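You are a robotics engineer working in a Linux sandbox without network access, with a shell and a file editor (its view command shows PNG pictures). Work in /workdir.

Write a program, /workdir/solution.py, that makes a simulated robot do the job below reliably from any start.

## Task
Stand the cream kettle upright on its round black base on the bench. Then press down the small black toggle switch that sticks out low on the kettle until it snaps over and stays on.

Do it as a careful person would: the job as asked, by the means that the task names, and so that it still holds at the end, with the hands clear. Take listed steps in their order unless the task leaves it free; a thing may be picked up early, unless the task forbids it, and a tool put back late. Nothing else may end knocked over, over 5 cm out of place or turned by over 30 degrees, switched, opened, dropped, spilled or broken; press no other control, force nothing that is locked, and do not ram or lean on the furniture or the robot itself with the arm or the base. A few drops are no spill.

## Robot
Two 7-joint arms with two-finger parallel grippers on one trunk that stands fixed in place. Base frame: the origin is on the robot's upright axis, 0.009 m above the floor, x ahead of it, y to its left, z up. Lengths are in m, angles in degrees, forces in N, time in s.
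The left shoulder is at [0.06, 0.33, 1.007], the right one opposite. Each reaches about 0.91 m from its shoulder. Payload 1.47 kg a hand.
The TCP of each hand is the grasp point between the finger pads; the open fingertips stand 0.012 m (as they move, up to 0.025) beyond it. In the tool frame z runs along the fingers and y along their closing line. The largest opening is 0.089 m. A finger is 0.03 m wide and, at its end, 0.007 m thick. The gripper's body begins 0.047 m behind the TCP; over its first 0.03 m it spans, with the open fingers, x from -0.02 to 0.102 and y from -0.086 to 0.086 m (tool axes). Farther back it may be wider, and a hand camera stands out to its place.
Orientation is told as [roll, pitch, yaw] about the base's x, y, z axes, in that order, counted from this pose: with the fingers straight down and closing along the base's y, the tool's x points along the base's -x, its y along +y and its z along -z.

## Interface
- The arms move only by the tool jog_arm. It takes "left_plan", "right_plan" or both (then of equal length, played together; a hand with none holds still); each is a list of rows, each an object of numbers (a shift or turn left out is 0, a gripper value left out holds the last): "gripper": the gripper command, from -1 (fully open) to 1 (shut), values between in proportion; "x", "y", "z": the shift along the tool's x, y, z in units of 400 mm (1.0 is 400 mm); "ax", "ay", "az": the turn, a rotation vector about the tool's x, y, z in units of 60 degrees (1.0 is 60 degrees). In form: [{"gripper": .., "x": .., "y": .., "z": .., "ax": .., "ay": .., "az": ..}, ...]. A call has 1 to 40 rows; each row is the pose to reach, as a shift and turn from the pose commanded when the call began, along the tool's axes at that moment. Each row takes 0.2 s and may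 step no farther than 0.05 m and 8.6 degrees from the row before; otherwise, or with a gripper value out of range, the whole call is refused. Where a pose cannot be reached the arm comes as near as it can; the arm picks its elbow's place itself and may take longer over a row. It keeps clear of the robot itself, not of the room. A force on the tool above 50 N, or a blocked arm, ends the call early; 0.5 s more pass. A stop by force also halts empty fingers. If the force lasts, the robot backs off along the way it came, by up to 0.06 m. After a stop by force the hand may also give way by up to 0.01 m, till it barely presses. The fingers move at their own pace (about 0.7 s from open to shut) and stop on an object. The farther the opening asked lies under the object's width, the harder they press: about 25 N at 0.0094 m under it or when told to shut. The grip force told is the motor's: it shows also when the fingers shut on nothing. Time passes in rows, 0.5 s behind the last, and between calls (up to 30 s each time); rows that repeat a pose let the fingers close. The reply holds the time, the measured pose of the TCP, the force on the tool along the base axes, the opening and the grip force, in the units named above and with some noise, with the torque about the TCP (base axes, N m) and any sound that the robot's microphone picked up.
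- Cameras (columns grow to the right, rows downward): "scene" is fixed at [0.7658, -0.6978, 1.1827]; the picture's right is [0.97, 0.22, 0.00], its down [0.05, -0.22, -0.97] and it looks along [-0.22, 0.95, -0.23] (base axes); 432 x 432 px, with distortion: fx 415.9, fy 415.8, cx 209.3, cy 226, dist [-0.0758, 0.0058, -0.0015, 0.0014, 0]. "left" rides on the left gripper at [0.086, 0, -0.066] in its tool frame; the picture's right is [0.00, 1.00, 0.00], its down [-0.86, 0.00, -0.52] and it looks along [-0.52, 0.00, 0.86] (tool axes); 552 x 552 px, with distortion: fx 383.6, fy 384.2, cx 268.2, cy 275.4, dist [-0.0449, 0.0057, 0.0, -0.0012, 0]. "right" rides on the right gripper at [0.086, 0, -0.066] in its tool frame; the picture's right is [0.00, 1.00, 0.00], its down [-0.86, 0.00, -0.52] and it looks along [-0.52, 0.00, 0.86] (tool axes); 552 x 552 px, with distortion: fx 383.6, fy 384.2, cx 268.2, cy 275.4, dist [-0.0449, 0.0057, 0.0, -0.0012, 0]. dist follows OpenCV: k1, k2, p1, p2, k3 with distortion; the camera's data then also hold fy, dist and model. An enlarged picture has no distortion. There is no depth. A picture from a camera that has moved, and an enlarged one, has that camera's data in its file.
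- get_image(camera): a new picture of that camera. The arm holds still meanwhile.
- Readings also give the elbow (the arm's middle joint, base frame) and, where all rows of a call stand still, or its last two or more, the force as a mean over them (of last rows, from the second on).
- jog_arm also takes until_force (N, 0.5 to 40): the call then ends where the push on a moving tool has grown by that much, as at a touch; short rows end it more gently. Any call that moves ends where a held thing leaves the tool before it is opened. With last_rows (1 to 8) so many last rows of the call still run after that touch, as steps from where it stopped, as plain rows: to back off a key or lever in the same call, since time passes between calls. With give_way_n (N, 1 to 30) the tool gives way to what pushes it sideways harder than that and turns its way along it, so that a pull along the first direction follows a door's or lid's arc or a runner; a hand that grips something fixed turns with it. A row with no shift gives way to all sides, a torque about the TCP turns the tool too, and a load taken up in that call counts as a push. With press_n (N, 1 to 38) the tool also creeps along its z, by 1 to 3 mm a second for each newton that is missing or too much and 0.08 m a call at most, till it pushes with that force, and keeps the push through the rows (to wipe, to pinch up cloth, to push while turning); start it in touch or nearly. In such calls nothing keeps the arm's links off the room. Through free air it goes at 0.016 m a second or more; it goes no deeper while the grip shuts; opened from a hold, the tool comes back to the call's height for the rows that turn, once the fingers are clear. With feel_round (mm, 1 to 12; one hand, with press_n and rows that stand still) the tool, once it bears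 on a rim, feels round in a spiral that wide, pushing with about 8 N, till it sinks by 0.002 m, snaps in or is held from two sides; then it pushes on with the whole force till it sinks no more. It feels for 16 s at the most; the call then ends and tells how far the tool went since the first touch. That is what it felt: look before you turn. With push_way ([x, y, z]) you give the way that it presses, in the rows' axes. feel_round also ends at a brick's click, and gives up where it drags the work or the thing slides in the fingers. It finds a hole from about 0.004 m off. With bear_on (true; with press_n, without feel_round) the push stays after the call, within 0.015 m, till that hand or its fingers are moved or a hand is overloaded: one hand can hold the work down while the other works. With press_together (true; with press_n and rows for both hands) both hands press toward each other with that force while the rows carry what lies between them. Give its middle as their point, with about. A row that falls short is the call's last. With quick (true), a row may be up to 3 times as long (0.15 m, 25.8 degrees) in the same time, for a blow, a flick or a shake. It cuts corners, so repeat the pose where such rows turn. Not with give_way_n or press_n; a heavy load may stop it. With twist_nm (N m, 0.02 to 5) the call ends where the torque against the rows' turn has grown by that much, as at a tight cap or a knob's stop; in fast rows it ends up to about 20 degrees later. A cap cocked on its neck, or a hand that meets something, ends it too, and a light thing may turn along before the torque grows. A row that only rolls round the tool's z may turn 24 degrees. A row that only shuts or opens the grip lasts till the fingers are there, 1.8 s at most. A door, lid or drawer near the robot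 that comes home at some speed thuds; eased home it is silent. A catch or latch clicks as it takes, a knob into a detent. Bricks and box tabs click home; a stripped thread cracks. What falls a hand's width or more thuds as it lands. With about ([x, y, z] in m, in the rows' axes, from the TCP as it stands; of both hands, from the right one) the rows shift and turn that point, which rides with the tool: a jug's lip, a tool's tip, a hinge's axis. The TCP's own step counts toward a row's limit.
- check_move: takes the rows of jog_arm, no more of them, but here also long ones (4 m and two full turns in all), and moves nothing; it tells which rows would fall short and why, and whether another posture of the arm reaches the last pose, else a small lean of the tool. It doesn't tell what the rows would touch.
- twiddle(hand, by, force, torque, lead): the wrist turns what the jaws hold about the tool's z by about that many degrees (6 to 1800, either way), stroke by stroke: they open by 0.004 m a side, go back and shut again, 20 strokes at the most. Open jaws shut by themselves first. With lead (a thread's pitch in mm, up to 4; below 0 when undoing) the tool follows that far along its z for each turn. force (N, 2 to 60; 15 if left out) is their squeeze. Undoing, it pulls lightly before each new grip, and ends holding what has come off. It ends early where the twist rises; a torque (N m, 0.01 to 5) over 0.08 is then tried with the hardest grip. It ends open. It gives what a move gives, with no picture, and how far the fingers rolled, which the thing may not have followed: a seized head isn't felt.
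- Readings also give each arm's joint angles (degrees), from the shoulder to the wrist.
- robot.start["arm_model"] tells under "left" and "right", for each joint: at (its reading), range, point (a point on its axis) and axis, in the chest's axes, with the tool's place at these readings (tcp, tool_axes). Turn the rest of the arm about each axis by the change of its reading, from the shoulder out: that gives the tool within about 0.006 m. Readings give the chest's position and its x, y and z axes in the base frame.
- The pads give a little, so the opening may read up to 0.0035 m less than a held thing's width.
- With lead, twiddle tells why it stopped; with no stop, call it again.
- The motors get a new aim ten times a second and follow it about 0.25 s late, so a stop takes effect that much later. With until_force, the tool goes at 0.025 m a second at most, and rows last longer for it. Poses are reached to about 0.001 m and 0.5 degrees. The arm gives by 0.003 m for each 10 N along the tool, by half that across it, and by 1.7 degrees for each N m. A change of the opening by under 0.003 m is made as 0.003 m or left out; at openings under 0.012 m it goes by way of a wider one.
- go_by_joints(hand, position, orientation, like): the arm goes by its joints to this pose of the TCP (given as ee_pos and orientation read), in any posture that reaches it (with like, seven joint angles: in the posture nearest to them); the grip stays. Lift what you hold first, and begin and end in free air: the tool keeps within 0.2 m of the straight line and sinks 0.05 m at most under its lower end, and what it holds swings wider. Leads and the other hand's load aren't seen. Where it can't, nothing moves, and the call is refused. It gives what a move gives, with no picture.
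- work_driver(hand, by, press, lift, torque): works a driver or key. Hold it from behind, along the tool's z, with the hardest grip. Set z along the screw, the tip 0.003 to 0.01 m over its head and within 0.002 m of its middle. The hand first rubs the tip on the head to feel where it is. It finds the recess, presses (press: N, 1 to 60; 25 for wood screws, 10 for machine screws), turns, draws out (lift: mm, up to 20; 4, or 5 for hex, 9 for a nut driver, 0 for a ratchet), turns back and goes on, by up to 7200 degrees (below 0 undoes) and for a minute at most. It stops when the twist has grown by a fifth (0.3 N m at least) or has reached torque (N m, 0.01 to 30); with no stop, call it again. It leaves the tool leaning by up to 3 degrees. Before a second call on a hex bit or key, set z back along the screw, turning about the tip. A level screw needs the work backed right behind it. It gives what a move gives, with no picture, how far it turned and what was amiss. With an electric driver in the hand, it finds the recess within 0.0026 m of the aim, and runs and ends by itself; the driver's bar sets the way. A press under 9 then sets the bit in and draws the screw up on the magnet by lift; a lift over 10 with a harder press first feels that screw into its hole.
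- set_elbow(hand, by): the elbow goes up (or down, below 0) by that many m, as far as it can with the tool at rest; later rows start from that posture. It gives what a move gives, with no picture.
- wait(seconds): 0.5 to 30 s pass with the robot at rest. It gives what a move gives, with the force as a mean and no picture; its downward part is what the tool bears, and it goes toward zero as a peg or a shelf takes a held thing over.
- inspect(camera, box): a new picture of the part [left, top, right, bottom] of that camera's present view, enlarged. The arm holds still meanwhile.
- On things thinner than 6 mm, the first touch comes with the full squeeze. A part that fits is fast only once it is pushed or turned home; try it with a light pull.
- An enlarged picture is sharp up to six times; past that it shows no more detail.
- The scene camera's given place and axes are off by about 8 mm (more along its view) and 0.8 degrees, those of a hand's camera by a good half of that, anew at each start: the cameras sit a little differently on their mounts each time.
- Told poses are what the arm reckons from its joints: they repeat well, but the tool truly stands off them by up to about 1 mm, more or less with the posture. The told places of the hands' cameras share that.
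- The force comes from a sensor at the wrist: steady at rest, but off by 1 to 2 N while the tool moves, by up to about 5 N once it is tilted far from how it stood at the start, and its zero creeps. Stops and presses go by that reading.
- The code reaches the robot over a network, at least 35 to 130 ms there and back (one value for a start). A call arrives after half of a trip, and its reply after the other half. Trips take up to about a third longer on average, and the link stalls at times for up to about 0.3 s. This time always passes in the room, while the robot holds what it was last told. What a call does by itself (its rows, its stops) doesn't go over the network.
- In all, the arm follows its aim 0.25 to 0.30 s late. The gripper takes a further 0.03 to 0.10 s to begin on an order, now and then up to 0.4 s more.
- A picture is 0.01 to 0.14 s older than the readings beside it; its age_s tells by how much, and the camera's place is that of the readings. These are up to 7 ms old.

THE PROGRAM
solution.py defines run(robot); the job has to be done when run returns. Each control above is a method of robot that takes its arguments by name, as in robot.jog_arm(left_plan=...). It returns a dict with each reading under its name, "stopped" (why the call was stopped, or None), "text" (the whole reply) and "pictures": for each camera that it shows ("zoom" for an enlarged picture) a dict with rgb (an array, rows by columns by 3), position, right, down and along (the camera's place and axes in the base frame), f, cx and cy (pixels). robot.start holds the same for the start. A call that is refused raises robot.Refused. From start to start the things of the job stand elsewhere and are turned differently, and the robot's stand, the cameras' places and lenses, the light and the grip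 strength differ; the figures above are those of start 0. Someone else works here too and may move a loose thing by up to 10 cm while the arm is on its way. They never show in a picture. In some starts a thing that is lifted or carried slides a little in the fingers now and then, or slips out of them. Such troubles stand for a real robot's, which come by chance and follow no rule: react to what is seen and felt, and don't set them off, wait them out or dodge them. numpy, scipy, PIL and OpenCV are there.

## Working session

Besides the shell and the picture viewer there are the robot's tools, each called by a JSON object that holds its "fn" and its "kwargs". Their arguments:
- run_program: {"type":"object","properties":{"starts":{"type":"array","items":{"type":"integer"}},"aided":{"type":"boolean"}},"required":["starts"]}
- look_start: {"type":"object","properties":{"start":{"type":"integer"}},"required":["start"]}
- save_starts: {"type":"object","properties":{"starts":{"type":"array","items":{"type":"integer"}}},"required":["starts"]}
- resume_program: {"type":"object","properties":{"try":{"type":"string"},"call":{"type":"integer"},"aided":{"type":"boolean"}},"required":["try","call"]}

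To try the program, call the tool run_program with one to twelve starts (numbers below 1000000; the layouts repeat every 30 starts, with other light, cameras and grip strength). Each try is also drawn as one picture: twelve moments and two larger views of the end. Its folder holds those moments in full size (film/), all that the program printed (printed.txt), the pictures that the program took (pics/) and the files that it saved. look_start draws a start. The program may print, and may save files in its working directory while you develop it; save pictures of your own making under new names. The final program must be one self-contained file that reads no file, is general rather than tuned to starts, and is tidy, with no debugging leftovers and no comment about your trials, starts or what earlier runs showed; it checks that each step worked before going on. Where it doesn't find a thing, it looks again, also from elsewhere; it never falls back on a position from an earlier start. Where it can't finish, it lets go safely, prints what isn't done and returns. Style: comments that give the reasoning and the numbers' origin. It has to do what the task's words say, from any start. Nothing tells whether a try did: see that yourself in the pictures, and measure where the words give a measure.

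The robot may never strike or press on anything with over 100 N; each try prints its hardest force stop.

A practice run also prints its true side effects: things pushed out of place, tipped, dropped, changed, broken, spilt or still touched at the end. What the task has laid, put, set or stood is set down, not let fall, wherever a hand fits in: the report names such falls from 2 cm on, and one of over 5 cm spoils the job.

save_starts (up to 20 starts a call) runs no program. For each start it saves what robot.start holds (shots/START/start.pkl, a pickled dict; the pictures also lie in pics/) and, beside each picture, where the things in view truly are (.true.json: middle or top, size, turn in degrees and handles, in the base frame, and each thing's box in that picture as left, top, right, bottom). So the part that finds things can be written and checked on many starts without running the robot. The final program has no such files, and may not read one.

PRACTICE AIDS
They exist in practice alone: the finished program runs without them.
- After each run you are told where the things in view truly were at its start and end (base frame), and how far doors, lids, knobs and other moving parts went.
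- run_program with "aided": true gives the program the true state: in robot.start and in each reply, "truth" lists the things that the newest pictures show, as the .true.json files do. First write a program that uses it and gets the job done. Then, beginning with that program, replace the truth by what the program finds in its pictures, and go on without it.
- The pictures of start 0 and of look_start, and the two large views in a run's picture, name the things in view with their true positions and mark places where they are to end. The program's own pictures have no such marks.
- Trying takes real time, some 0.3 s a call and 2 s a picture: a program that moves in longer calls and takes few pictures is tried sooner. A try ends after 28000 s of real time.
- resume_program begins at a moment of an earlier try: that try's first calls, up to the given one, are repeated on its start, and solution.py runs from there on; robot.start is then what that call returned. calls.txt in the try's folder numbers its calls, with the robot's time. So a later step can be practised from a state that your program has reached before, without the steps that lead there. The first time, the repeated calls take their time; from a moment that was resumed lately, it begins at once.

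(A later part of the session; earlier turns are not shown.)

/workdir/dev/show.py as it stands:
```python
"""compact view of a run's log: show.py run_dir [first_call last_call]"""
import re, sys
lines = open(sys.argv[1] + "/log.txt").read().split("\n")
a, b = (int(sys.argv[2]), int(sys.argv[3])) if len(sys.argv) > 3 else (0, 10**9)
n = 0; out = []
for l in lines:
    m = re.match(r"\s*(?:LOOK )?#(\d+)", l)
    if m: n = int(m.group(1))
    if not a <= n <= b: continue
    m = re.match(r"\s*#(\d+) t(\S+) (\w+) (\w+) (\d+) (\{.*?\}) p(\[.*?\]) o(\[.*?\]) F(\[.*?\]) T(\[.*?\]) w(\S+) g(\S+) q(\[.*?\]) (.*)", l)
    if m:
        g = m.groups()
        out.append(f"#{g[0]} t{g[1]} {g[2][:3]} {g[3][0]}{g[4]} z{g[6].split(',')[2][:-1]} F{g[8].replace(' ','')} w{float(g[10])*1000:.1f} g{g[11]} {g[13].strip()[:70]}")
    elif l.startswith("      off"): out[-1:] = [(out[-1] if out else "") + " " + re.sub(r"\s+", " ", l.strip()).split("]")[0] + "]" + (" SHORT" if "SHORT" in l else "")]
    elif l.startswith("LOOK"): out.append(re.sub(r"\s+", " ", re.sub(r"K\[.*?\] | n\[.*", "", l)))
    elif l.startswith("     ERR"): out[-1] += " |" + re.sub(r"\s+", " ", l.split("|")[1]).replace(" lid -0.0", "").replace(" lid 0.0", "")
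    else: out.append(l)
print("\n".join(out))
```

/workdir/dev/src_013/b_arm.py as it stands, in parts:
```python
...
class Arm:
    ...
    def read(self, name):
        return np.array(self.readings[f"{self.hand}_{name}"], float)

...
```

View /workdir/runs/014_start49/film.png

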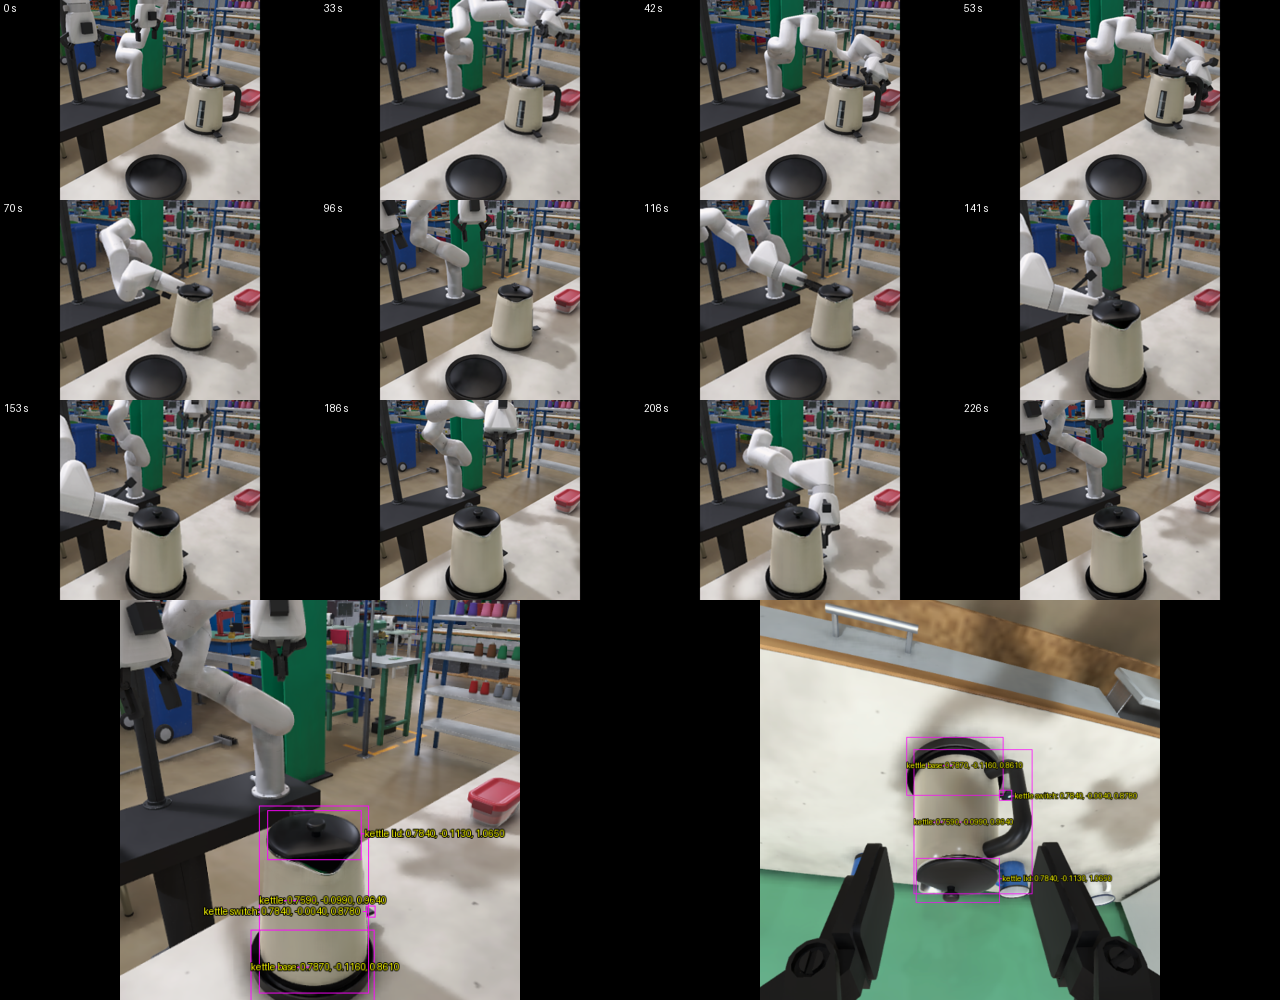

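```bash
cd /workdir && python3 dev/show.py runs/014_start45 44 120 | sed -E 's/ sup \[[^]]*\]//' | cut -c1-200; echo; python3 dev/show.py runs/014_start51 46 62 | sed -E 's/ sup \[[^]]*\]//'| cut -c1-200
```

```text
LOOK #47 5v 0.1s ok yaw -77.3 tilt 1.1 rel[-8.6 1.6 41.2] sw -0.3 seated False | true rel[-7.8 1.6 40.7] tilt 1 sw 0.0
ROOM 0.98
#49 t58.3 jog r2 z 1.0176 F[0.4,0.4,-13.9] w43.7 g20.6  off [-0.8 1. 0.5]
#50 t59.4 wai r0 z 1.0178 F[0.4,0.2,-14.0] w43.7 g20.6 
LOOK #55 5v 0.1s ok yaw -78.9 tilt 0.4 rel[-2.9 -0.6 29.8] sw -0.1 seated False | true rel[-2.8 0. 29.7] tilt 1 sw 0.0
ROOM 0.93
#57 t61.6 jog r1 z 1.0157 F[-0.1,0.0,-13.6] w43.7 g20.5  off [-1.5 -0.6 0.3]
#58 t62.7 wai r0 z 1.0157 F[0.1,0.1,-13.8] w43.7 g19.8 
LOOK #63 5v 0.1s ok yaw -79.7 tilt 0.3 rel[-1.9 -0.8 28. ] sw -0.2 seated False | true rel[-1.2 0.1 27.6] tilt 0 sw 0.0
ROOM 0.92
#65 t64.9 jog r1 z 1.0159 F[0.1,0.0,-14.5] w43.7 g20.2  off [-1.7 0.6 0.3]
#66 t66.0 wai r0 z 1.0159 F[0.5,-0.6,-14.2] w43.7 g20.2 
LOOK #71 5v 0.1s ok yaw -79.7 tilt 0.2 rel[-0.7 0.5 27.8] sw -0.0 seated False | true rel[-0.5 0.7 27.5] tilt 0 sw 0.0
#72 t68.1 wai r0 z 1.016 F[0.5,-0.2,-14.2] w43.7 g20.2 
#73 t70.5 jog r25 z 1.006 F[-0.7,-1.4,-8.2] w42.8 g18.8 stopped in row 9 (right hand): the force on the tool changed by as muc off [-2. -0.3 40.4] SHORT
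#74 t71.6 wai r0 z 1.0066 F[-1.0,-1.7,-7.1] w42.8 g18.9 
#75 t72.5 jog r1 z 1.0061 F[-1.2,-2.4,-5.2] w42.8 g18.9  off [0.3 0.9 1.6]
#76 t73.6 wai r0 z 1.0061 F[-0.8,-2.6,-4.5] w42.8 g19.1 
#77 t74.4 jog r1 z 1.0059 F[-1.8,-2.6,-1.9] w42.8 g18.8  off [0.4 0.5 2.9]
#78 t75.5 wai r0 z 1.0059 F[-1.9,-2.4,-2.0] w42.8 g18.7 
#79 t79.0 jog r4 z 1.0042 F[0.6,-0.2,0.2] w59.6 g0.0  off [ 1.3 -0.5 1.2]
#80 t83.0 jog r4 z 1.0207 F[0.3,0.2,0.1] w59.6 g0.1  off [ 0.7 0.5 -2.2]
#81 t91.3 jog r7 z 1.2062 F[0.1,0.1,0.0] w59.6 g0.1  off [ 1.4 2.9 -1.1]
#82 t92.6 go_ l0 z 1.2086 F[-0.6,0.1,0.3] w88.8 g0.1 
#83 t96.2 go_ r0 z 1.1809 F[0.2,0.0,0.0] w59.6 g0.1 
LOOK #88 5v 0.1s ok yaw -79.5 tilt 0.1 rel[ 3.5 0.8 16.2] sw -0.7 seated True | true rel[ 5.4 1.2 16.6] tilt 0 sw 0.0
PLAN press right goal [ 587. -196.  873.] yaw -80 course 105 dip 45 room 0.85 q[ -24.  -26.    2.  109. -145.  -68.  128.]
#89 t103.7 go_ l0 z 1.2137 F[-0.3,-0.4,0.1] w88.8 g0.0 
#90 t105.5 jog r4 z 1.1812 F[0.9,0.2,-0.2] w0.0 g17.4  off [-0.2 -0.1 0.3]
#91 t111.0 go_ r0 z 1.2068 F[0.8,0.0,0.2] w0.0 g16.9 
LOOK #97 6v 0.1s ok yaw -79.5 tilt 0.0 rel[ 3.4 0.7 16.3] sw -0.3 seated True | true rel[ 5.3 1.1 16.6] tilt 0 sw 0.0
ROOM 0.88
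#98 t122.1 jog r8 z 0.9841 F[0.1,0.1,0.2] w0.0 g16.8  off [-1.1 -0.3 -0.1]
LOOK #103 5v 0.1s ok yaw -79.5 tilt 0.0 rel[ 3.4 0.8 16.3] sw -0.4 seated True | true rel[ 5.3 1.1 16.6] tilt 0 sw 0.0
#104 t126.7 jog r3 z 0.9354 F[-0.2,0.0,0.2] w0.0 g17.3  off [-0.5 0.4 -0.4]
#105 t132.7 jog r27 z 0.9126 F[-1.3,-0.5,8.3] w0.0 g15.0 ['heard: click'] off [-0.3 -0.6 3.8]
#106 t134.0 jog r3 z 0.936 F[0.2,0.1,0.1] w0.0 g17.1  off [-0.5 0.1 0.2]
#107 t136.2 jog r8 z 0.9925 F[0.2,-0.3,0.0] w0.0 g17.5  off [-0.8 0.1 0.2]
LOOK #112 5v 0.1s ok yaw -79.5 tilt 0.0 rel[ 3.2 0.8 16.2] sw 13.6 seated True | true rel[ 5.2 1.1 16.6] tilt 0 sw 14.0
#113 t146.6 jog r8 z 1.2082 F[0.9,0.1,-0.2] w0.0 g17.2  off [0.2 0.1 0.5]
#114 t147.9 go_ l0 z 1.209 F[0.1,0.2,0.0] w88.8 g0.0 
#115 t152.3 go_ r0 z 1.1815 F[0.5,0.6,0.5] w0.0 g16.4 
LOOK #120 5v 0.1s ok yaw -79.5 tilt 0.0 rel[ 3.3 0.9 16.1] sw 13.6 seated True | true rel[ 5.3 1.1 16.6] tilt 0 sw 14.0


LOOK #47 5v 0.1s ok yaw -92.1 tilt 0.2 rel[ 47.7 222.4 36.2] sw -0.0 seated False | true rel[ 48.8 223.4 35.5] tilt 0 sw 0.0
ROOM 1.00
#49 t56.5 jog l24 z 1.0154 F[-0.8,-1.4,-15.1] w47.9 g6.0 stopped in row 8 (left hand): the force on the tool changed by as much off [ 88.6 138.1 -1.3] SHORT
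#50 t57.6 wai l0 z 1.0168 F[0.1,-0.2,-13.7] w47.9 g26.9 
LOOK #55 5v 0.1s ok yaw -101.6 tilt 5.6 rel[ 29.9 152.7 25. ] sw 0.5 seated False | true rel[ 30.6 153. 24.1] tilt 6 sw -0.0
ROOM 1.00
#57 t66.3 jog l18 z 1.0169 F[0.3,-0.2,-13.9] w47.9 g25.9  off [0.5 0.1 0.5]
#58 t67.3 wai l0 z 1.0171 F[0.3,0.0,-14.0] w47.9 g25.5 
LOOK #62 4v 0.1s ok yaw -128.9 tilt 0.6 rel[-1.6 2.8 37. ] sw 7.0 seated False | true rel[-1.4 3.5 36.8] tilt 1 sw 0.0
ROOM 0.94
```

```bash
cd /workdir && cat > dev/jump.py <<'EOF'
import sys,glob,re
import numpy as np
for d in sorted(glob.glob(sys.argv[1])):
    try: L=open(d+'/log.txt').read().split('\n')
    except FileNotFoundError: continue
    R=[]
    for l in L:
        if l.startswith('LOOK') and 'FAILED' not in l:
            r=np.array([float(x) for x in re.findall(r'-?\d+\.\d*(?:e[-+]\d+)?',l.split('rel[')[1].split(']')[0])])
            if r[2]>10: break
            R.append(r)
    R=np.array(R);j=np.linalg.norm(np.diff(R,axis=0),axis=1)
    print(d[5:],j.max().round(),end='; ')
EOF
python3 dev/jump.py 'runs/01[134]*'
```

```text
011_start0 1.0; 011_start11 150.0; 011_start12 1.0; 011_start17 151.0; 011_start19 2.0; 011_start8 1.0; 013_start1 1.0; 013_start10 1.0; 013_start11 146.0; 013_start17 144.0; 013_start2 2.0; 013_start27 7.0; 013_start3 0.0; 013_start4 1.0; 013_start5 1.0; 013_start6 1.0; 013_start7 1.0; 013_start9 2.0; 014_start30 1.0; 014_start38 1.0; 014_start42 1.0; 014_start43 1.0; 014_start44 1.0; 014_start45 1.0; 014_start46 1.0; 014_start48 2.0; 014_start49 1.0; 014_start50 2.0; 014_start51 2.0; 014_start52 1.0; 
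```

{"fn": "run_program", "kwargs": {"starts": [53,54,55,56,58,59,36,57,41,47,34,40], "aided": true}}

```text
start 53: the program ran to its end; ended at 328 s after 221 calls; force stops 0; side effects: none; picture: runs/015_start53/film.png
truly, at the start (base frame, m): kettle middle [0.741, 0.002, 0.954], turned 173.0 degrees; kettle base top [0.665, -0.225, 0.872], turned -25.0 degrees; kettle switch middle [0.728, 0.101, 0.878], turned to -0.0 degrees (shut 0.0, open 14.0)
truly, at the end (base frame, m): kettle middle [0.633, -0.225, 0.97], turned 179.0 degrees; kettle switch middle [0.61, -0.128, 0.894], turned to 0.0 degrees (shut 0.0, open 14.0); kettle lid middle [0.661, -0.226, 1.071], turned to -0.0 degrees (shut 0.0, open 82.0); kettle base middle [0.665, -0.225, 0.867], turned 155.0 degrees
truly, parts that move: kettle switch turns from 0 (shut) to 14 (open) degrees: -0 at the start, -0 to 14 on the way, 0 at the end; kettle lid turns from 0 (shut) to 82 (open) degrees: -0 at the start, -0 to -0 on the way, -0 at the end; tea bench right drawer slides from 0 (shut) to 370 (open) mm: 0 at the start, 0 to 0 on the way, 0 at the end
Looking again: the switch is not down.
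Looking again: the switch is not down.
Looking again: the switch is not down.
Not done: the switch is not on, because the switch does not stay down.

start 54: the program ran to its end; ended at 145 s after 113 calls; force stops 0; side effects: none; picture: runs/015_start54/film.png
truly, at the start (base frame, m): kettle middle [0.682, 0.219, 0.952], turned 109.0 degrees; kettle base top [0.627, -0.147, 0.871], turned -143.0 degrees; kettle switch middle [0.766, 0.273, 0.876], turned to -0.0 degrees (shut 0.0, open 14.0); kettle lid middle [0.69, 0.193, 1.053], turned to -0.0 degrees (shut 0.0, open 82.0); kettle base middle [0.627, -0.147, 0.866], turned 37.0 degrees
truly, at the end (base frame, m): kettle middle [0.622, -0.117, 0.968], turned 101.0 degrees; kettle switch middle [0.711, -0.075, 0.883], turned to 14.0 degrees (shut 0.0, open 14.0); kettle lid middle [0.626, -0.144, 1.069], turned to -0.0 degrees (shut 0.0, open 82.0); kettle base middle [0.627, -0.147, 0.866], turned 37.0 degrees
truly, parts that move: kettle switch turns from 0 (shut) to 14 (open) degrees: -0 at the start, -0 to 14 on the way, 14 at the end; kettle lid turns from 0 (shut) to 82 (open) degrees: -0 at the start, -0 to -0 on the way, -0 at the end; microwave power dial turns from 0 (shut) to 180 (open) degrees: 180 at the start, 180 to 180 on the way, 180 at the end; microwave timer dial turns from 0 (shut) to 300 (open) degrees: 0 at the start, 0 to 0 on the way, 0 at the end; tea bench left drawer slides from 0 (shut) to 370 (open) mm: 0 at the start, 0 to 0 on the way, 0 at the end; tea bench right drawer slides from 0 (shut) to 370 (open) mm: 0 at the start, 0 to 0 on the way, 0 at the end
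Done: the kettle stands on its base and its switch is on.

start 55: the program ran to its end; ended at 143 s after 112 calls; force stops 0; side effects: none; picture: runs/015_start55/film.png
truly, at the start (base frame, m): kettle middle [0.563, 0.209, 0.95], turned 174.0 degrees; kettle base top [0.839, -0.023, 0.868], turned -129.0 degrees; kettle switch middle [0.548, 0.308, 0.874], turned to -0.0 degrees (shut 0.0, open 14.0); kettle lid middle [0.59, 0.206, 1.05], turned to -0.0 degrees (shut 0.0, open 82.0)
truly, at the end (base frame, m): kettle middle [0.81, -0.012, 0.966], turned 160.0 degrees; kettle switch middle [0.821, 0.086, 0.88], turned to 14.0 degrees (shut 0.0, open 14.0); kettle lid middle [0.836, -0.022, 1.066], turned to -0.0 degrees (shut 0.0, open 82.0)
truly, parts that move: kettle switch turns from 0 (shut) to 14 (open) degrees: -0 at the start, -0 to 14 on the way, 14 at the end; kettle lid turns from 0 (shut) to 82 (open) degrees: -0 at the start, -0 to -0 on the way, -0 at the end; tea bench right drawer slides from 0 (shut) to 370 (open) mm: 0 at the start, 0 to 0 on the way, 0 at the end
Done: the kettle stands on its base and its switch is on.

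start 56: the program ran to its end; ended at 149 s after 113 calls; force stops 0; side effects: none; picture: runs/015_start56/film.png
truly, at the start (base frame, m): kettle middle [0.781, 0.054, 0.948], turned -119.0 degrees; kettle base top [0.618, -0.207, 0.866], turned 1.0 degrees; kettle switch middle [0.685, 0.081, 0.872], turned to -0.0 degrees (shut 0.0, open 14.0); kettle base middle [0.618, -0.207, 0.861], turned -179.0 degrees
truly, at the end (base frame, m): kettle middle [0.599, -0.23, 0.964], turned -130.0 degrees; kettle switch middle [0.51, -0.186, 0.878], turned to 14.0 degrees (shut 0.0, open 14.0); kettle lid middle [0.617, -0.208, 1.065], turned to -0.0 degrees (shut 0.0, open 82.0); kettle base middle [0.618, -0.207, 0.861], turned -179.0 degrees
truly, parts that move: kettle switch turns from 0 (shut) to 14 (open) degrees: -0 at the start, -0 to 14 on the way, 14 at the end; kettle lid turns from 0 (shut) to 82 (open) degrees: -0 at the start, -0 to -0 on the way, -0 at the end; tea bench right drawer slides from 0 (shut) to 370 (open) mm: 0 at the start, 0 to 0 on the way, 0 at the end
Done: the kettle stands on its base and its switch is on.

start 58: the program ran to its end; ended at 157 s after 116 calls; force stops 0; side effects: none; picture: runs/015_start58/film.png
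truly, at the start (base frame, m): kettle middle [0.769, 0.15, 0.941], turned 170.0 degrees; kettle base top [0.804, -0.23, 0.859], turned -104.0 degrees; kettle switch middle [0.762, 0.249, 0.865], turned to -0.0 degrees (shut 0.0, open 14.0); lid middle [0.636, 0.395, 0.902], turned -84.0 degrees; lunch box middle [0.636, 0.395, 0.873], turned -84.0 degrees
truly, at the end (base frame, m): kettle middle [0.774, -0.219, 0.957], turned 159.0 degrees; kettle switch middle [0.786, -0.122, 0.871], turned to 14.0 degrees (shut 0.0, open 14.0); kettle lid middle [0.8, -0.23, 1.058], turned to -0.0 degrees (shut 0.0, open 82.0); lid middle [0.636, 0.395, 0.902], turned -84.0 degrees; lunch box middle [0.636, 0.395, 0.873], turned -84.0 degrees; kettle base middle [0.804, -0.23, 0.854], turned 76.0 degrees
truly, parts that move: kettle switch turns from 0 (shut) to 14 (open) degrees: -0 at the start, -0 to 14 on the way, 14 at the end; kettle lid turns from 0 (shut) to 82 (open) degrees: -0 at the start, -0 to -0 on the way, -0 at the end; microwave power dial turns from 0 (shut) to 180 (open) degrees: 180 at the start, 180 to 180 on the way, 180 at the end; microwave timer dial turns from 0 (shut) to 300 (open) degrees: 0 at the start, 0 to 0 on the way, 0 at the end; tea bench left drawer slides from 0 (shut) to 370 (open) mm: 38 at the start, 38 to 38 on the way, 38 at the end; tea bench right drawer slides from 0 (shut) to 370 (open) mm: 0 at the start, 0 to 0 on the way, 0 at the end
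Done: the kettle stands on its base and its switch is on.

start 59: the program ran to its end; ended at 157 s after 114 calls; force stops 0; side effects: none; picture: runs/015_start59/film.png
truly, at the start (base frame, m): kettle middle [0.77, 0.202, 0.946], turned -137.0 degrees; kettle base top [0.674, -0.146, 0.865], turned -78.0 degrees; kettle switch middle [0.687, 0.256, 0.87], turned to -0.0 degrees (shut 0.0, open 14.0); kettle base middle [0.674, -0.146, 0.86], turned 102.0 degrees; lid middle [0.625, 0.491, 0.908], turned -88.0 degrees; lunch box middle [0.625, 0.491, 0.879], turned -88.0 degrees
truly, at the end (base frame, m): kettle middle [0.654, -0.169, 0.962], turned -131.0 degrees; kettle switch middle [0.566, -0.125, 0.877], turned to 14.0 degrees (shut 0.0, open 14.0); kettle lid middle [0.673, -0.148, 1.063], turned to -0.0 degrees (shut 0.0, open 82.0); kettle base middle [0.674, -0.146, 0.86], turned 102.0 degrees
truly, parts that move: kettle switch turns from 0 (shut) to 14 (open) degrees: -0 at the start, -0 to 14 on the way, 14 at the end; kettle lid turns from 0 (shut) to 82 (open) degrees: -0 at the start, -0 to -0 on the way, -0 at the end; tea bench right drawer slides from 0 (shut) to 370 (open) mm: 0 at the start, 0 to 0 on the way, 0 at the end
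Done: the kettle stands on its base and its switch is on.

start 36: the program ran to its end; ended at 133 s after 114 calls; force stops 0; side effects: none; picture: runs/015_start36/film.png
truly, at the start (base frame, m): kettle middle [0.773, 0.036, 0.945], turned -173.0 degrees; kettle base top [0.846, -0.235, 0.864], turned 143.0 degrees; kettle switch middle [0.737, 0.129, 0.869], turned to -0.0 degrees (shut 0.0, open 14.0)
truly, at the end (base frame, m): kettle middle [0.817, -0.223, 0.961], turned 160.0 degrees; kettle switch middle [0.827, -0.125, 0.876], turned to 14.0 degrees (shut 0.0, open 14.0); kettle lid middle [0.843, -0.233, 1.062], turned to -0.0 degrees (shut 0.0, open 82.0)
truly, parts that move: kettle switch turns from 0 (shut) to 14 (open) degrees: -0 at the start, -0 to 14 on the way, 14 at the end; kettle lid turns from 0 (shut) to 82 (open) degrees: -0 at the start, -0 to -0 on the way, -0 at the end; tea bench right drawer slides from 0 (shut) to 370 (open) mm: 54.5 at the start, 54.5 to 54.5 on the way, 54.5 at the end
Done: the kettle stands on its base and its switch is on.

start 57: the program ran to its end; ended at 190 s after 134 calls; force stops 0; side effects: none; picture: runs/015_start57/film.png
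truly, at the start (base frame, m): kettle middle [0.742, -0.424, 0.943], turned 37.0 degrees; kettle base top [0.376, -0.657, 0.862], turned -146.0 degrees; kettle switch middle [0.819, -0.487, 0.867], turned to -0.0 degrees (shut 0.0, open 14.0); kettle lid middle [0.719, -0.441, 1.044], turned to -0.0 degrees (shut 0.0, open 82.0)
truly, at the end (base frame, m): kettle middle [0.406, -0.659, 0.959], turned -12.0 degrees; kettle lid middle [0.379, -0.653, 1.06], turned to -0.0 degrees (shut 0.0, open 82.0); kettle base middle [0.376, -0.657, 0.856], turned 34.0 degrees; flask cup middle [0.468, -1.019, 1.077], turned 43.0 degrees; vacuum flask middle [0.468, -1.019, 0.971], turned 43.0 degrees
truly, parts that move: kettle switch turns from 0 (shut) to 14 (open) degrees: -0 at the start, -0 to 14 on the way, 14 at the end; kettle lid turns from 0 (shut) to 82 (open) degrees: -0 at the start, -0 to -0 on the way, -0 at the end; microwave power dial turns from 0 (shut) to 180 (open) degrees: 180 at the start, 180 to 180 on the way, 180 at the end; microwave timer dial turns from 0 (shut) to 300 (open) degrees: 0 at the start, 0 to 0 on the way, 0 at the end; tea bench left drawer slides from 0 (shut) to 370 (open) mm: 0 at the start, 0 to 0 on the way, 0 at the end; tea bench right drawer slides from 0 (shut) to 370 (open) mm: 0 at the start, 0 to 0 on the way, 0 at the end
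Done: the kettle stands on its base and its switch is on.

start 41: the program ran to its end; ended at 234 s after 182 calls; force stops 0; side effects: none; picture: runs/015_start41/film.png
truly, at the start (base frame, m): kettle middle [0.912, 0.166, 0.952], turned -85.0 degrees; kettle base top [0.716, -0.284, 0.87], turned -152.0 degrees; kettle switch middle [0.817, 0.133, 0.876], turned to -0.0 degrees (shut 0.0, open 14.0); lid middle [0.675, 0.352, 0.913], turned -87.0 degrees
truly, at the end (base frame, m): kettle middle [0.697, -0.307, 0.968], turned -131.0 degrees; kettle switch middle [0.609, -0.263, 0.882], turned to 14.0 degrees (shut 0.0, open 14.0); kettle lid middle [0.716, -0.286, 1.069], turned to -0.0 degrees (shut 0.0, open 82.0); kettle base middle [0.716, -0.284, 0.865], turned 28.0 degrees
truly, parts that move: kettle switch turns from 0 (shut) to 14 (open) degrees: -0 at the start, -0 to 14 on the way, 14 at the end; kettle lid turns from 0 (shut) to 82 (open) degrees: -0 at the start, -0 to -0 on the way, -0 at the end; microwave power dial turns from 0 (shut) to 180 (open) degrees: 180 at the start, 180 to 180 on the way, 180 at the end; microwave timer dial turns from 0 (shut) to 300 (open) degrees: 0 at the start, 0 to 0 on the way, 0 at the end; tea bench left drawer slides from 0 (shut) to 370 (open) mm: 0 at the start, 0 to 0 on the way, 0 at the end; microwave door turns from 0 (shut) to 100 (open) degrees: 0 at the start, 0 to 0 on the way, 0 at the end; tea bench right drawer slides from 0 (shut) to 370 (open) mm: 50 at the start, 50 to 50 on the way, 50 at the end
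Done: the kettle stands on its base and its switch is on.

start 47: the program ran to its end; ended at 206 s after 138 calls; force stops 0; side effects: none; picture: runs/015_start47/film.png
truly, at the start (base frame, m): kettle middle [0.778, 0.133, 0.95], turned -13.0 degrees; kettle base top [0.681, -0.169, 0.869], turned 4.0 degrees; kettle switch middle [0.779, 0.034, 0.874], turned to -0.0 degrees (shut 0.0, open 14.0); kettle lid middle [0.751, 0.14, 1.051], turned to -0.0 degrees (shut 0.0, open 82.0); kettle base middle [0.681, -0.169, 0.863], turned -176.0 degrees
truly, at the end (base frame, m): kettle middle [0.663, -0.192, 0.966], turned -129.0 degrees; kettle switch middle [0.574, -0.15, 0.881], turned to 14.0 degrees (shut 0.0, open 14.0); kettle lid middle [0.681, -0.17, 1.067], turned to -0.0 degrees (shut 0.0, open 82.0); kettle base middle [0.681, -0.169, 0.863], turned -176.0 degrees
truly, parts that move: kettle switch turns from 0 (shut) to 14 (open) degrees: -0 at the start, -0 to 14 on the way, 14 at the end; kettle lid turns from 0 (shut) to 82 (open) degrees: -0 at the start, -0 to -0 on the way, -0 at the end; tea bench right drawer slides from 0 (shut) to 370 (open) mm: 51.7 at the start, 51.7 to 51.7 on the way, 51.7 at the end
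Done: the kettle stands on its base and its switch is on.

start 34: the program ran to its end; ended at 228 s after 173 calls; force stops 0; side effects: none; picture: runs/015_start34/film.png
truly, at the start (base frame, m): kettle middle [0.87, 0.172, 0.951], turned -101.0 degrees; kettle base top [0.912, -0.205, 0.87], turned -85.0 degrees; kettle switch middle [0.77, 0.166, 0.875], turned to -0.0 degrees (shut 0.0, open 14.0)
truly, at the end (base frame, m): kettle middle [0.895, -0.23, 0.967], turned -120.0 degrees; kettle switch middle [0.801, -0.203, 0.882], turned to 14.0 degrees (shut 0.0, open 14.0); kettle lid middle [0.91, -0.205, 1.068], turned to -0.0 degrees (shut 0.0, open 82.0)
truly, parts that move: kettle switch turns from 0 (shut) to 14 (open) degrees: -0 at the start, -0 to 14 on the way, 14 at the end; kettle lid turns from 0 (shut) to 82 (open) degrees: -0 at the start, -0 to -0 on the way, -0 at the end; tea bench right drawer slides from 0 (shut) to 370 (open) mm: 69.8 at the start, 69.8 to 69.8 on the way, 69.8 at the end
Done: the kettle stands on its base and its switch is on.

start 40: the program ran to its end; ended at 159 s after 123 calls; force stops 0; side effects: none; picture: runs/015_start40/film.png
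truly, at the start (base frame, m): kettle middle [0.713, -0.086, 0.944], turned -10.0 degrees; kettle base top [0.705, -0.337, 0.863], turned -96.0 degrees; kettle switch middle [0.72, -0.185, 0.868], turned to -0.0 degrees (shut 0.0, open 14.0); kettle lid middle [0.686, -0.08, 1.045], turned to -0.0 degrees (shut 0.0, open 82.0)
truly, at the end (base frame, m): kettle middle [0.73, -0.357, 0.96], turned -39.0 degrees; kettle switch middle [0.688, -0.447, 0.875], turned to 14.0 degrees (shut 0.0, open 14.0); kettle lid middle [0.708, -0.339, 1.061], turned to -0.0 degrees (shut 0.0, open 82.0); kettle base middle [0.705, -0.337, 0.857], turned 84.0 degrees
truly, parts that move: kettle switch turns from 0 (shut) to 14 (open) degrees: -0 at the start, -0 to 14 on the way, 14 at the end; kettle lid turns from 0 (shut) to 82 (open) degrees: -0 at the start, -0 to -0 on the way, -0 at the end; tea bench right drawer slides from 0 (shut) to 370 (open) mm: 0 at the start, 0 to 0 on the way, 0 at the end
Looking again: the arm came into a posture that does not suit the move.
Done: the kettle stands on its base and its switch is on.
```

```bash
cd /workdir && python3 dev/sum.py 'runs/015*' | grep -v "press . d45 plan 1.00: 1.00 \[" | cut -c1-250; python3 dev/show.py runs/015_start53 54 135 | sed -E 's/ sup \[[^]]*\]//' | cut -c1-170
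```

```text
015_start34  true rel[-1.4 2.5 15.6] tilt 0 sw 14.0 lid -0.0 
   carry l d10 plan 0.58: 0.56 0.62 0.65 
   carry r d10 plan 0.72: 0.80 1.00 0.85 0.85 0.97 
015_start36  true rel[ 0.8 1.4 15.6] tilt 0 sw 14.0 lid -0.0 
   carry r d10 plan 0.47: 0.46 0.48 0.46 0.80 0.77 
   press r d45 plan 1.00: 1.00 (#98 off 6) [#98 click 7.5]
015_start40  true rel[ 0.1 -0.3 15.7] tilt 0 sw 14.0 lid -0.0 
   carry r d10 plan 0.50: -0.21 !TROUBLE the arm came into a posture that does not suit the move 
   carry r d10 plan 0.59: 0.61 0.59 0.58 0.93 
015_start41  true rel[ 1.6 1.1 16.6] tilt 0 sw 14.0 lid -0.0 
   slide l d30 plan 0.95: 0.94 
   carry r d10 plan 0.44: 0.40 0.41 0.41 (#67 stop F[-0.6, -0.6, -12.9] w0.05 g6.0) 0.85 0.36 (#83 off 8) 0.24 (#91 off 8) 0.24 (#99 off 8) 0.30 (#107 off 7) 0.33 (#115 off 7) 0.34 (#123 off 8) 
015_start47  true rel[ 1.8 1.5 15.6] tilt 0 sw 14.0 lid -0.0 
   slide r d30 plan 0.92: 0.79 
   carry l d10 plan 0.61: 0.62 0.62 0.74 0.81 0.79 
   press r d45 plan 0.96: 0.68 [#122 click 9.2]
015_start53  true rel[-0.5 -0.6 16.6] tilt 0 sw 0.0 lid -0.0 
   carry l d10 plan 0.83: 0.86 0.94 0.94 1.00 
   press l d45 plan 1.00: 1.00 (#123 off 7) !TROUBLE the switch is not down 
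   press l d45 plan 1.00: 1.00 (#156 off 12) [#164 click 0.5] !TROUBLE the switch is not down 
   press l d45 plan 1.00: 1.00 (#189 off 17) [#189 click 18.7] 
   press l d45 plan 1.00: 1.00
015_start54  true rel[ 1.1 -1.1 15.6] tilt 0 sw 14.0 lid -0.0 
   carry l d22 plan 0.63: 0.64 0.79 0.93 0.67 0.71 
015_start55  true rel[ 0.7 0.2 16.6] tilt 0 sw 14.0 lid -0.0 
   carry r d10 plan 0.65: 0.60 0.85 0.96 1.00 1.00 
015_start56  true rel[ 1.3 1.3 16.6] tilt 0 sw 14.0 lid -0.0 
   carry l d10 plan 0.50: 0.48 0.61 0.90 0.82 0.73 
015_start57  true rel[-1.1 4.3 15.6] tilt 0 sw 14.0 lid -0.0 
   carry r d10 plan 1.00: 0.99 1.00 1.00 1.00 1.00 
   press r d55 plan 0.78: 1.00 (#119 stop F[0.0, -0.3, 1.6] w0.0 g22.9) [#119 click 1.6]
015_start58  true rel[-0.4 -0.2 16.6] tilt 0 sw 14.0 lid -0.0 
   carry r d10 plan 0.54: 0.47 0.46 0.68 0.67 0.67 
015_start59  true rel[ 0.4 1.1 15.6] tilt 0 sw 14.0 lid -0.0 
   carry l d22 plan 0.94: 0.95 1.00 1.00 1.00 1.00 
LOOK #55 5v 0.1s ok yaw -179.9 tilt 0.2 rel[-0.1 -0.1 28.4] sw 13.5 seated False | true rel[-0.5 -0.2 28.6] tilt 0 sw 0.0
#56 t67.2 wai l0 z 1.0113 F[0.1,0.3,-13.5] w41.2 g25.9 
#57 t70.2 jog l25 z 0.9987 F[-1.0,0.2,-6.5] w41.2 g26.2 stopped in row 12 (left hand): the force on the tool changed by as muc off [-0.7 -0.3 38.4] SHORT
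#58 t71.3 wai l0 z 0.9987 F[-0.6,0.1,-7.1] w41.2 g25.8 
#59 t72.3 jog l1 z 0.9988 F[-1.2,0.0,-5.2] w41.2 g25.9  off [ 0.4 -0.2 1.6]
#60 t73.4 wai l0 z 0.9988 F[-1.6,-0.5,-4.3] w41.2 g26.0 
#61 t74.3 jog l1 z 0.9986 F[-1.9,0.4,-0.6] w41.2 g26.0  off [-0.2 -0.2 2.9]
#62 t75.4 wai l0 z 0.9984 F[-2.2,0.4,1.5] w41.2 g25.2 
#63 t78.3 jog l4 z 0.9952 F[0.1,0.3,0.6] w59.6 g0.1  off [ 0. 1.2 -0.5]
#64 t82.4 jog l4 z 1.0011 F[0.2,0.3,0.3] w59.6 g0.0  off [-0.1 0.6 -3.1]
#65 t91.4 jog l7 z 1.2049 F[-0.3,-0.2,0.1] w59.6 g0.0  off [ 2.3 -0.3 -2.3]
#66 t95.3 go_ l0 z 1.2185 F[-0.3,0.1,0.2] w59.6 g0.1 
#67 t97.7 go_ r0 z 1.1875 F[-0.3,0.5,0.2] w88.8 g0.0 
LOOK #73 6v 0.2s ok yaw 179.8 tilt 0.1 rel[-1. 0.7 16.4] sw -0.4 seated True | true rel[-0.4 1. 16.6] tilt 0 sw 0.0
PLAN press left goal [ 664. -223.  874.] yaw 180 course 120 dip 45 room 1.00 q[-47.  43. 108.  98. -42.  51.   2.]
#74 t100.4 go_ r0 z 1.1951 F[0.2,0.8,0.4] w88.8 g0.1 
#75 t102.5 jog l4 z 1.2183 F[0.4,0.4,0.4] w0.0 g22.7  off [ 0. -0.2 -0.2]
#76 t106.2 go_ l0 z 1.2079 F[0.5,0.3,0.2] w0.0 g22.7 
LOOK #82 6v 0.1s ok yaw 179.8 tilt 0.2 rel[-2.5 3.2 16.8] sw 13.6 seated True | true rel[-0.6 1.2 16.5] tilt 0 sw 0.0
ROOM 1.00
#83 t117.0 jog l8 z 0.9866 F[-0.1,0.0,0.1] w0.0 g22.7  off [-1.7 0.5 0.3]
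LOOK #88 5v 0.1s ok yaw 179.8 tilt 0.1 rel[-1. 0.9 16.5] sw 13.2 seated True | true rel[-0.5 1. 16.6] tilt 0 sw 0.0
#89 t121.4 jog l3 z 0.9363 F[0.0,0.2,0.2] w0.0 g22.6  off [-1.3 0.9 -0.6]
#90 t127.5 jog l27 z 0.9133 F[-1.5,2.1,5.5] w0.0 g21.9 ['heard: click'] off [-1.7 0.8 3.4]
#91 t128.7 jog l3 z 0.9367 F[0.2,0.0,0.0] w0.0 g22.7  off [-1.4 0.9 -0.2]
#92 t131.0 jog l8 z 0.9929 F[-0.3,-0.1,0.1] w0.0 g22.6  off [-1.5 0.7 -0.6]
LOOK #97 5v 0.1s ok yaw 179.8 tilt 0.1 rel[-1.1 0.9 16.5] sw 7.0 seated True | true rel[-0.5 1. 16.6] tilt 0 sw 14.0
#98 t141.2 jog l8 z 1.2089 F[-0.3,0.3,0.0] w0.0 g22.6  off [-0.3 0.1 0.5]
TROUBLE the switch is not down
#99 t144.8 go_ l0 z 1.2214 F[-0.1,0.0,0.3] w0.0 g23.4 
#100 t146.3 go_ r0 z 1.1889 F[-0.3,0.2,0.4] w88.8 g0.1 
LOOK #106 6v 0.2s ok yaw 179.8 tilt 0.1 rel[-0.9 0.7 16.2] sw 14.0 seated True | true rel[-0.5 1.1 16.6] tilt 0 sw 14.0
PLAN press left goal [ 663. -222.  874.] yaw 180 course 135 dip 45 room 1.00 q[-10.  -9.  44. 104.  20.  39. -20.]
#107 t149.0 go_ r0 z 1.1953 F[0.6,0.3,0.3] w88.8 g0.0 
#108 t150.4 jog l4 z 1.2213 F[0.0,0.3,0.2] w0.0 g22.6  off [ 0.3 -0.1 -0.1]
#109 t154.3 go_ l0 z 1.2076 F[0.1,0.2,0.0] w0.0 g22.7 
LOOK #115 6v 0.1s ok yaw 179.9 tilt 0.2 rel[-2.1 2.5 16.5] sw 13.7 seated True | true rel[-0.7 1.1 16.5] tilt 0 sw 14.0
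ROOM 1.00
#116 t165.1 jog l8 z 0.9859 F[0.0,0.2,0.4] w0.0 g22.5  off [ 0. -0.8 0.4]
LOOK #121 5v 0.1s ok yaw 179.8 tilt 0.1 rel[-1. 0.9 16.4] sw 12.1 seated True | true rel[-0.5 1. 16.6] tilt 0 sw 14.0
#122 t169.5 jog l3 z 0.9376 F[-0.6,0.3,-0.1] w0.0 g22.5  off [-0.6 -0.7 1.2]
#123 t176.6 jog l32 z 0.9119 F[-2.4,2.6,7.4] w0.0 g22.6  off [-0.4 -0.7 7. ]
#124 t178.1 jog l4 z 0.9371 F[-0.1,0.1,0.0] w0.0 g22.6  off [-0.6 -0.7 0.7]
#125 t180.3 jog l8 z 0.9933 F[-0.2,0.1,0.3] w0.0 g22.5  off [-0.7 -1. 0.2]
LOOK #130 5v 0.1s ok yaw 179.8 tilt 0.1 rel[-1. 0.9 16.4] sw 9.8 seated True | true rel[-0.4 1. 16.6] tilt 0 sw 14.0
#131 t190.6 jog l8 z 1.2083 F[-0.3,-0.1,0.1] w0.0 g22.6  off [-0.4 0.1 0.3]
TROUBLE the switch is not down
#132 t194.7 go_ l0 z 1.2218 F[0.1,0.3,0.0] w0.0 g22.3 
#133 t196.1 go_ r0 z 1.1882 F[0.2,0.3,-0.1] w88.8 g0.1 
```

```bash
cd /workdir && python3 dev/show.py runs/015_start53 136 221 | sed -E 's/ sup \[[^]]*\]//; s/ 0.[0-9]s ok yaw [0-9.-]+//' | grep -v " go_ \|^ROOM\|^PLAN" | cut -c1-140; grep "^LOOK" runs/015_start53/log.txt | sed -E 's/K\[.*(sw [^ ]+).*(sup.*)/\1 \2/' | sed -n '9,16p'; ls runs/015_start53/pics | sed -n '100,135p' | tr '\n' ' '; sed -n '90,100p' runs/015_start53/calls.txt | cut -c1-150
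```

```text
LOOK #139 6v tilt 0.1 rel[-0.9 0.6 16.2] sw 14.0 seated True | true rel[-0.4 1. 16.6] tilt 0 sw 14.0
#141 t200.3 jog l4 z 1.2217 F[-0.2,0.2,-0.1] w0.0 g23.4  off [ 0. -0.3 -0.1]
LOOK #148 6v tilt 0.2 rel[-2.3 3.2 16.7] sw 11.7 seated True | true rel[-0.6 1.1 16.5] tilt 0 sw 14.0
#149 t215.9 jog l8 z 0.9854 F[0.1,0.2,0.0] w0.0 g22.9  off [-0.6 0.7 0.1]
LOOK #154 5v tilt 0.1 rel[-1. 0.9 16.5] sw 9.8 seated True | true rel[-0.4 1. 16.6] tilt 0 sw 14.0
#155 t220.4 jog l3 z 0.9361 F[-0.2,0.1,0.4] w0.0 g22.2  off [ 0.4 0.2 -0.1]
#156 t228.2 jog l36 z 0.9122 F[-4.9,4.3,15.3] w0.0 g21.9  off [ 0.7 0.1 12. ]
#157 t229.7 jog l4 z 0.9365 F[-0.2,-0.2,0.5] w0.0 g22.2  off [0.3 1. 0.3]
#158 t231.9 jog l8 z 0.9934 F[-0.2,-0.1,0.5] w0.0 g22.7  off [-0.4 0.3 0.5]
LOOK #163 5v tilt 0.1 rel[-1.2 0.3 16.5] sw 4.9 seated True | true rel[-0.4 -0.3 16.6] tilt 0 sw 14.0
#164 t242.2 jog l8 z 1.2081 F[0.2,0.2,0.5] w0.0 g22.8 ['heard: click'] off [1.2 1.1 0.4]
TROUBLE the switch is not down
LOOK #172 6v tilt 0.1 rel[-0.9 -0.3 16.3] sw -0.4 seated True | true rel[-0.4 -0.4 16.6] tilt 0 sw 0.0
#174 t252.6 jog l4 z 1.2212 F[0.0,0.2,0.3] w0.0 g23.4  off [-0.4 0.7 -0.5]
LOOK #181 6v tilt 0.2 rel[-2.3 2.2 16.7] sw 11.9 seated True | true rel[-0.6 -0.2 16.5] tilt 0 sw 0.0
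#182 t266.8 jog l8 z 0.9858 F[-0.1,0.1,0.1] w0.0 g22.7  off [0.2 0.1 0.5]
LOOK #187 5v tilt 0.1 rel[-1.3 0.4 16.5] sw 11.1 seated True | true rel[-0.5 -0.4 16.6] tilt 0 sw 0.0
#188 t271.4 jog l3 z 0.936 F[0.3,-0.2,-0.3] w0.0 g22.7  off [ 0.5 0.6 -0.1]
#189 t280.1 jog l40 z 0.9122 F[-4.9,6.2,18.7] w0.0 g21.4 ['heard: click'] off [ 1.3 0.7 16.6] SHORT
#190 t281.5 jog l4 z 0.936 F[-0.1,-0.2,0.2] w0.0 g22.3  off [ 0.1 1.3 -0.1]
#191 t283.8 jog l8 z 0.993 F[-0.1,-0.1,-0.1] w0.0 g22.9  off [-0.1 0.7 0.2]
LOOK #196 5v tilt 0.1 rel[-1.4 -0.2 16.5] sw 10.1 seated True | true rel[-0.5 -0.6 16.6] tilt 0 sw 0.0
#197 t294.0 jog l8 z 1.2079 F[0.3,-0.1,0.0] w0.0 g22.8  off [-1. -0. 0.3]
LOOK #205 6v tilt 0.1 rel[-0.9 -0.9 16.3] sw -0.4 seated True | true rel[-0.4 -0.7 16.6] tilt 0 sw 0.0
#207 t303.2 jog l4 z 1.2211 F[-0.4,-0.1,0.2] w0.0 g22.9  off [ 0. -0.1 -0.2]
LOOK #214 6v tilt 0.2 rel[-1.9 0.9 16.6] sw 9.6 seated True | true rel[-0.6 -0.4 16.5] tilt 0 sw 0.0
#215 t317.5 jog l8 z 0.9852 F[-0.2,-0.3,0.3] w0.0 g23.1  off [0.1 0.3 0.2]
LOOK #220 5v tilt 0.1 rel[-1.2 -0.5 16.5] sw 7.3 seated True | true rel[-0.5 -0.6 16.6] tilt 0 sw 0.0
#221 t328.1 jog l8 z 1.2078 F[-0.1,0.1,0.2] w0.0 g22.5  off [ 0.3 -0.2 0.3]

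LOOK #73 6v 0.2s ok sw -0.4 sup [0.89, 0.94, 0.87, 0.87] n[288 506  55 400]
LOOK #82 6v 0.1s ok sw 13.6 sup [0.86, 0.96, 0.8, 0.71] n[278 442  46 375]
LOOK #88 5v 0.1s ok sw 13.2 sup [0.85, 0.84, 0.59, 0.86] n[208 268  26 304]
LOOK #97 5v 0.1s ok sw 7.0 sup [0.86, 0.89, 0.68, 0.87] n[206 279  30 302]
LOOK #106 6v 0.2s ok sw 14.0 sup [0.87, 0.97, 0.88, 0.87] n[262 530  59 407]
LOOK #115 6v 0.1s ok sw 13.7 sup [0.86, 0.96, 0.76, 0.77] n[276 438  47 357]
LOOK #121 5v 0.1s ok sw 12.1 sup [0.87, 0.93, 0.61, 0.87] n[209 240  30 305]
LOOK #130 5v 0.1s ok sw 9.8 sup [0.87, 0.93, 0.66, 0.86] n[208 252  30 301]
092_zoom.png 093_zoom.json 093_zoom.png 094_zoom.json 094_zoom.png 097_left.json 097_left.png 098_right.json 098_right.png 099_scene.json 099_scene.png 100_zoom.json 100_zoom.png 101_zoom.json 101_zoom.png 107_left.json 107_left.png 108_right.json 108_right.png 109_scene.json 109_scene.png 110_zoom.json 110_zoom.png 111_zoom.json 111_zoom.png 116_left.json 116_left.png 117_right.json 117_right.png 118_scene.json 118_scene.png 119_zoom.json 119_zoom.png 120_zoom.json 120_zoom.png 121_zoom.json 90 127.5 s jog_arm
91 128.7 s jog_arm
92 131.0 s jog_arm
93 131.1 s get_image
94 131.2 s get_image
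95 131.4 s get_image
96 131.5 s inspect
97 131.7 s inspect
98 141.2 s jog_arm
99 144.8 s go_by_joints
100 146.3 s go_by_joints
```

```bash
cd /workdir && ls runs/015_start53/pics/*.png | sed 's/.*\///' | sed -n '36,62p' | tr '\n' ' '; cat dev/mont.py; cat runs/015_start53/pics/092_zoom.json | head -c 900
```

```text
058_left.png 059_right.png 060_scene.png 061_zoom.png 062_zoom.png 079_left.png 080_right.png 081_scene.png 082_zoom.png 083_zoom.png 084_zoom.png 089_left.png 090_right.png 091_scene.png 092_zoom.png 093_zoom.png 094_zoom.png 097_left.png 098_right.png 099_scene.png 100_zoom.png 101_zoom.png 107_left.png 108_right.png 109_scene.png 110_zoom.png 111_zoom.png import sys,cv2,numpy as np
out=sys.argv[1];cols=int(sys.argv[2]);size=int(sys.argv[3]);fs=sys.argv[4:]
ims=[]
for f in fs:
    im=cv2.imread(f);im=cv2.resize(im,(size,int(size*im.shape[0]/im.shape[1])),interpolation=cv2.INTER_AREA if size<im.shape[1] else cv2.INTER_CUBIC)
    c=np.zeros((size,size,3),np.uint8);c[:min(size,im.shape[0])]=im[:size]
    cv2.putText(c,f[-28:],(3,12),0,0.4,(0,255,255),1);ims.append(c)
while len(ims)%cols: ims.append(np.zeros_like(ims[0]))
cv2.imwrite(out,np.vstack([np.hstack(ims[i:i+cols]) for i in range(0,len(ims),cols)]))
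{"position": [0.5418, -0.0511, 1.317], "right": [-0.8673, -0.4979, -0.0032], "down": [-0.4824, 0.8419, -0.2417], "along": [0.123, -0.2081, -0.9704], "f": 603.8, "cx": 306.7, "cy": 448.0, "age_s": 0.092}
```

```bash
cd /workdir && P=runs/015_start53/pics; python3 dev/mont.py /tmp/m.png 3 430 $P/092_zoom.png $P/093_zoom.png $P/097_left.png $P/107_left.png $P/110_zoom.png $P/082_zoom.png
```

```text
(no output)
```

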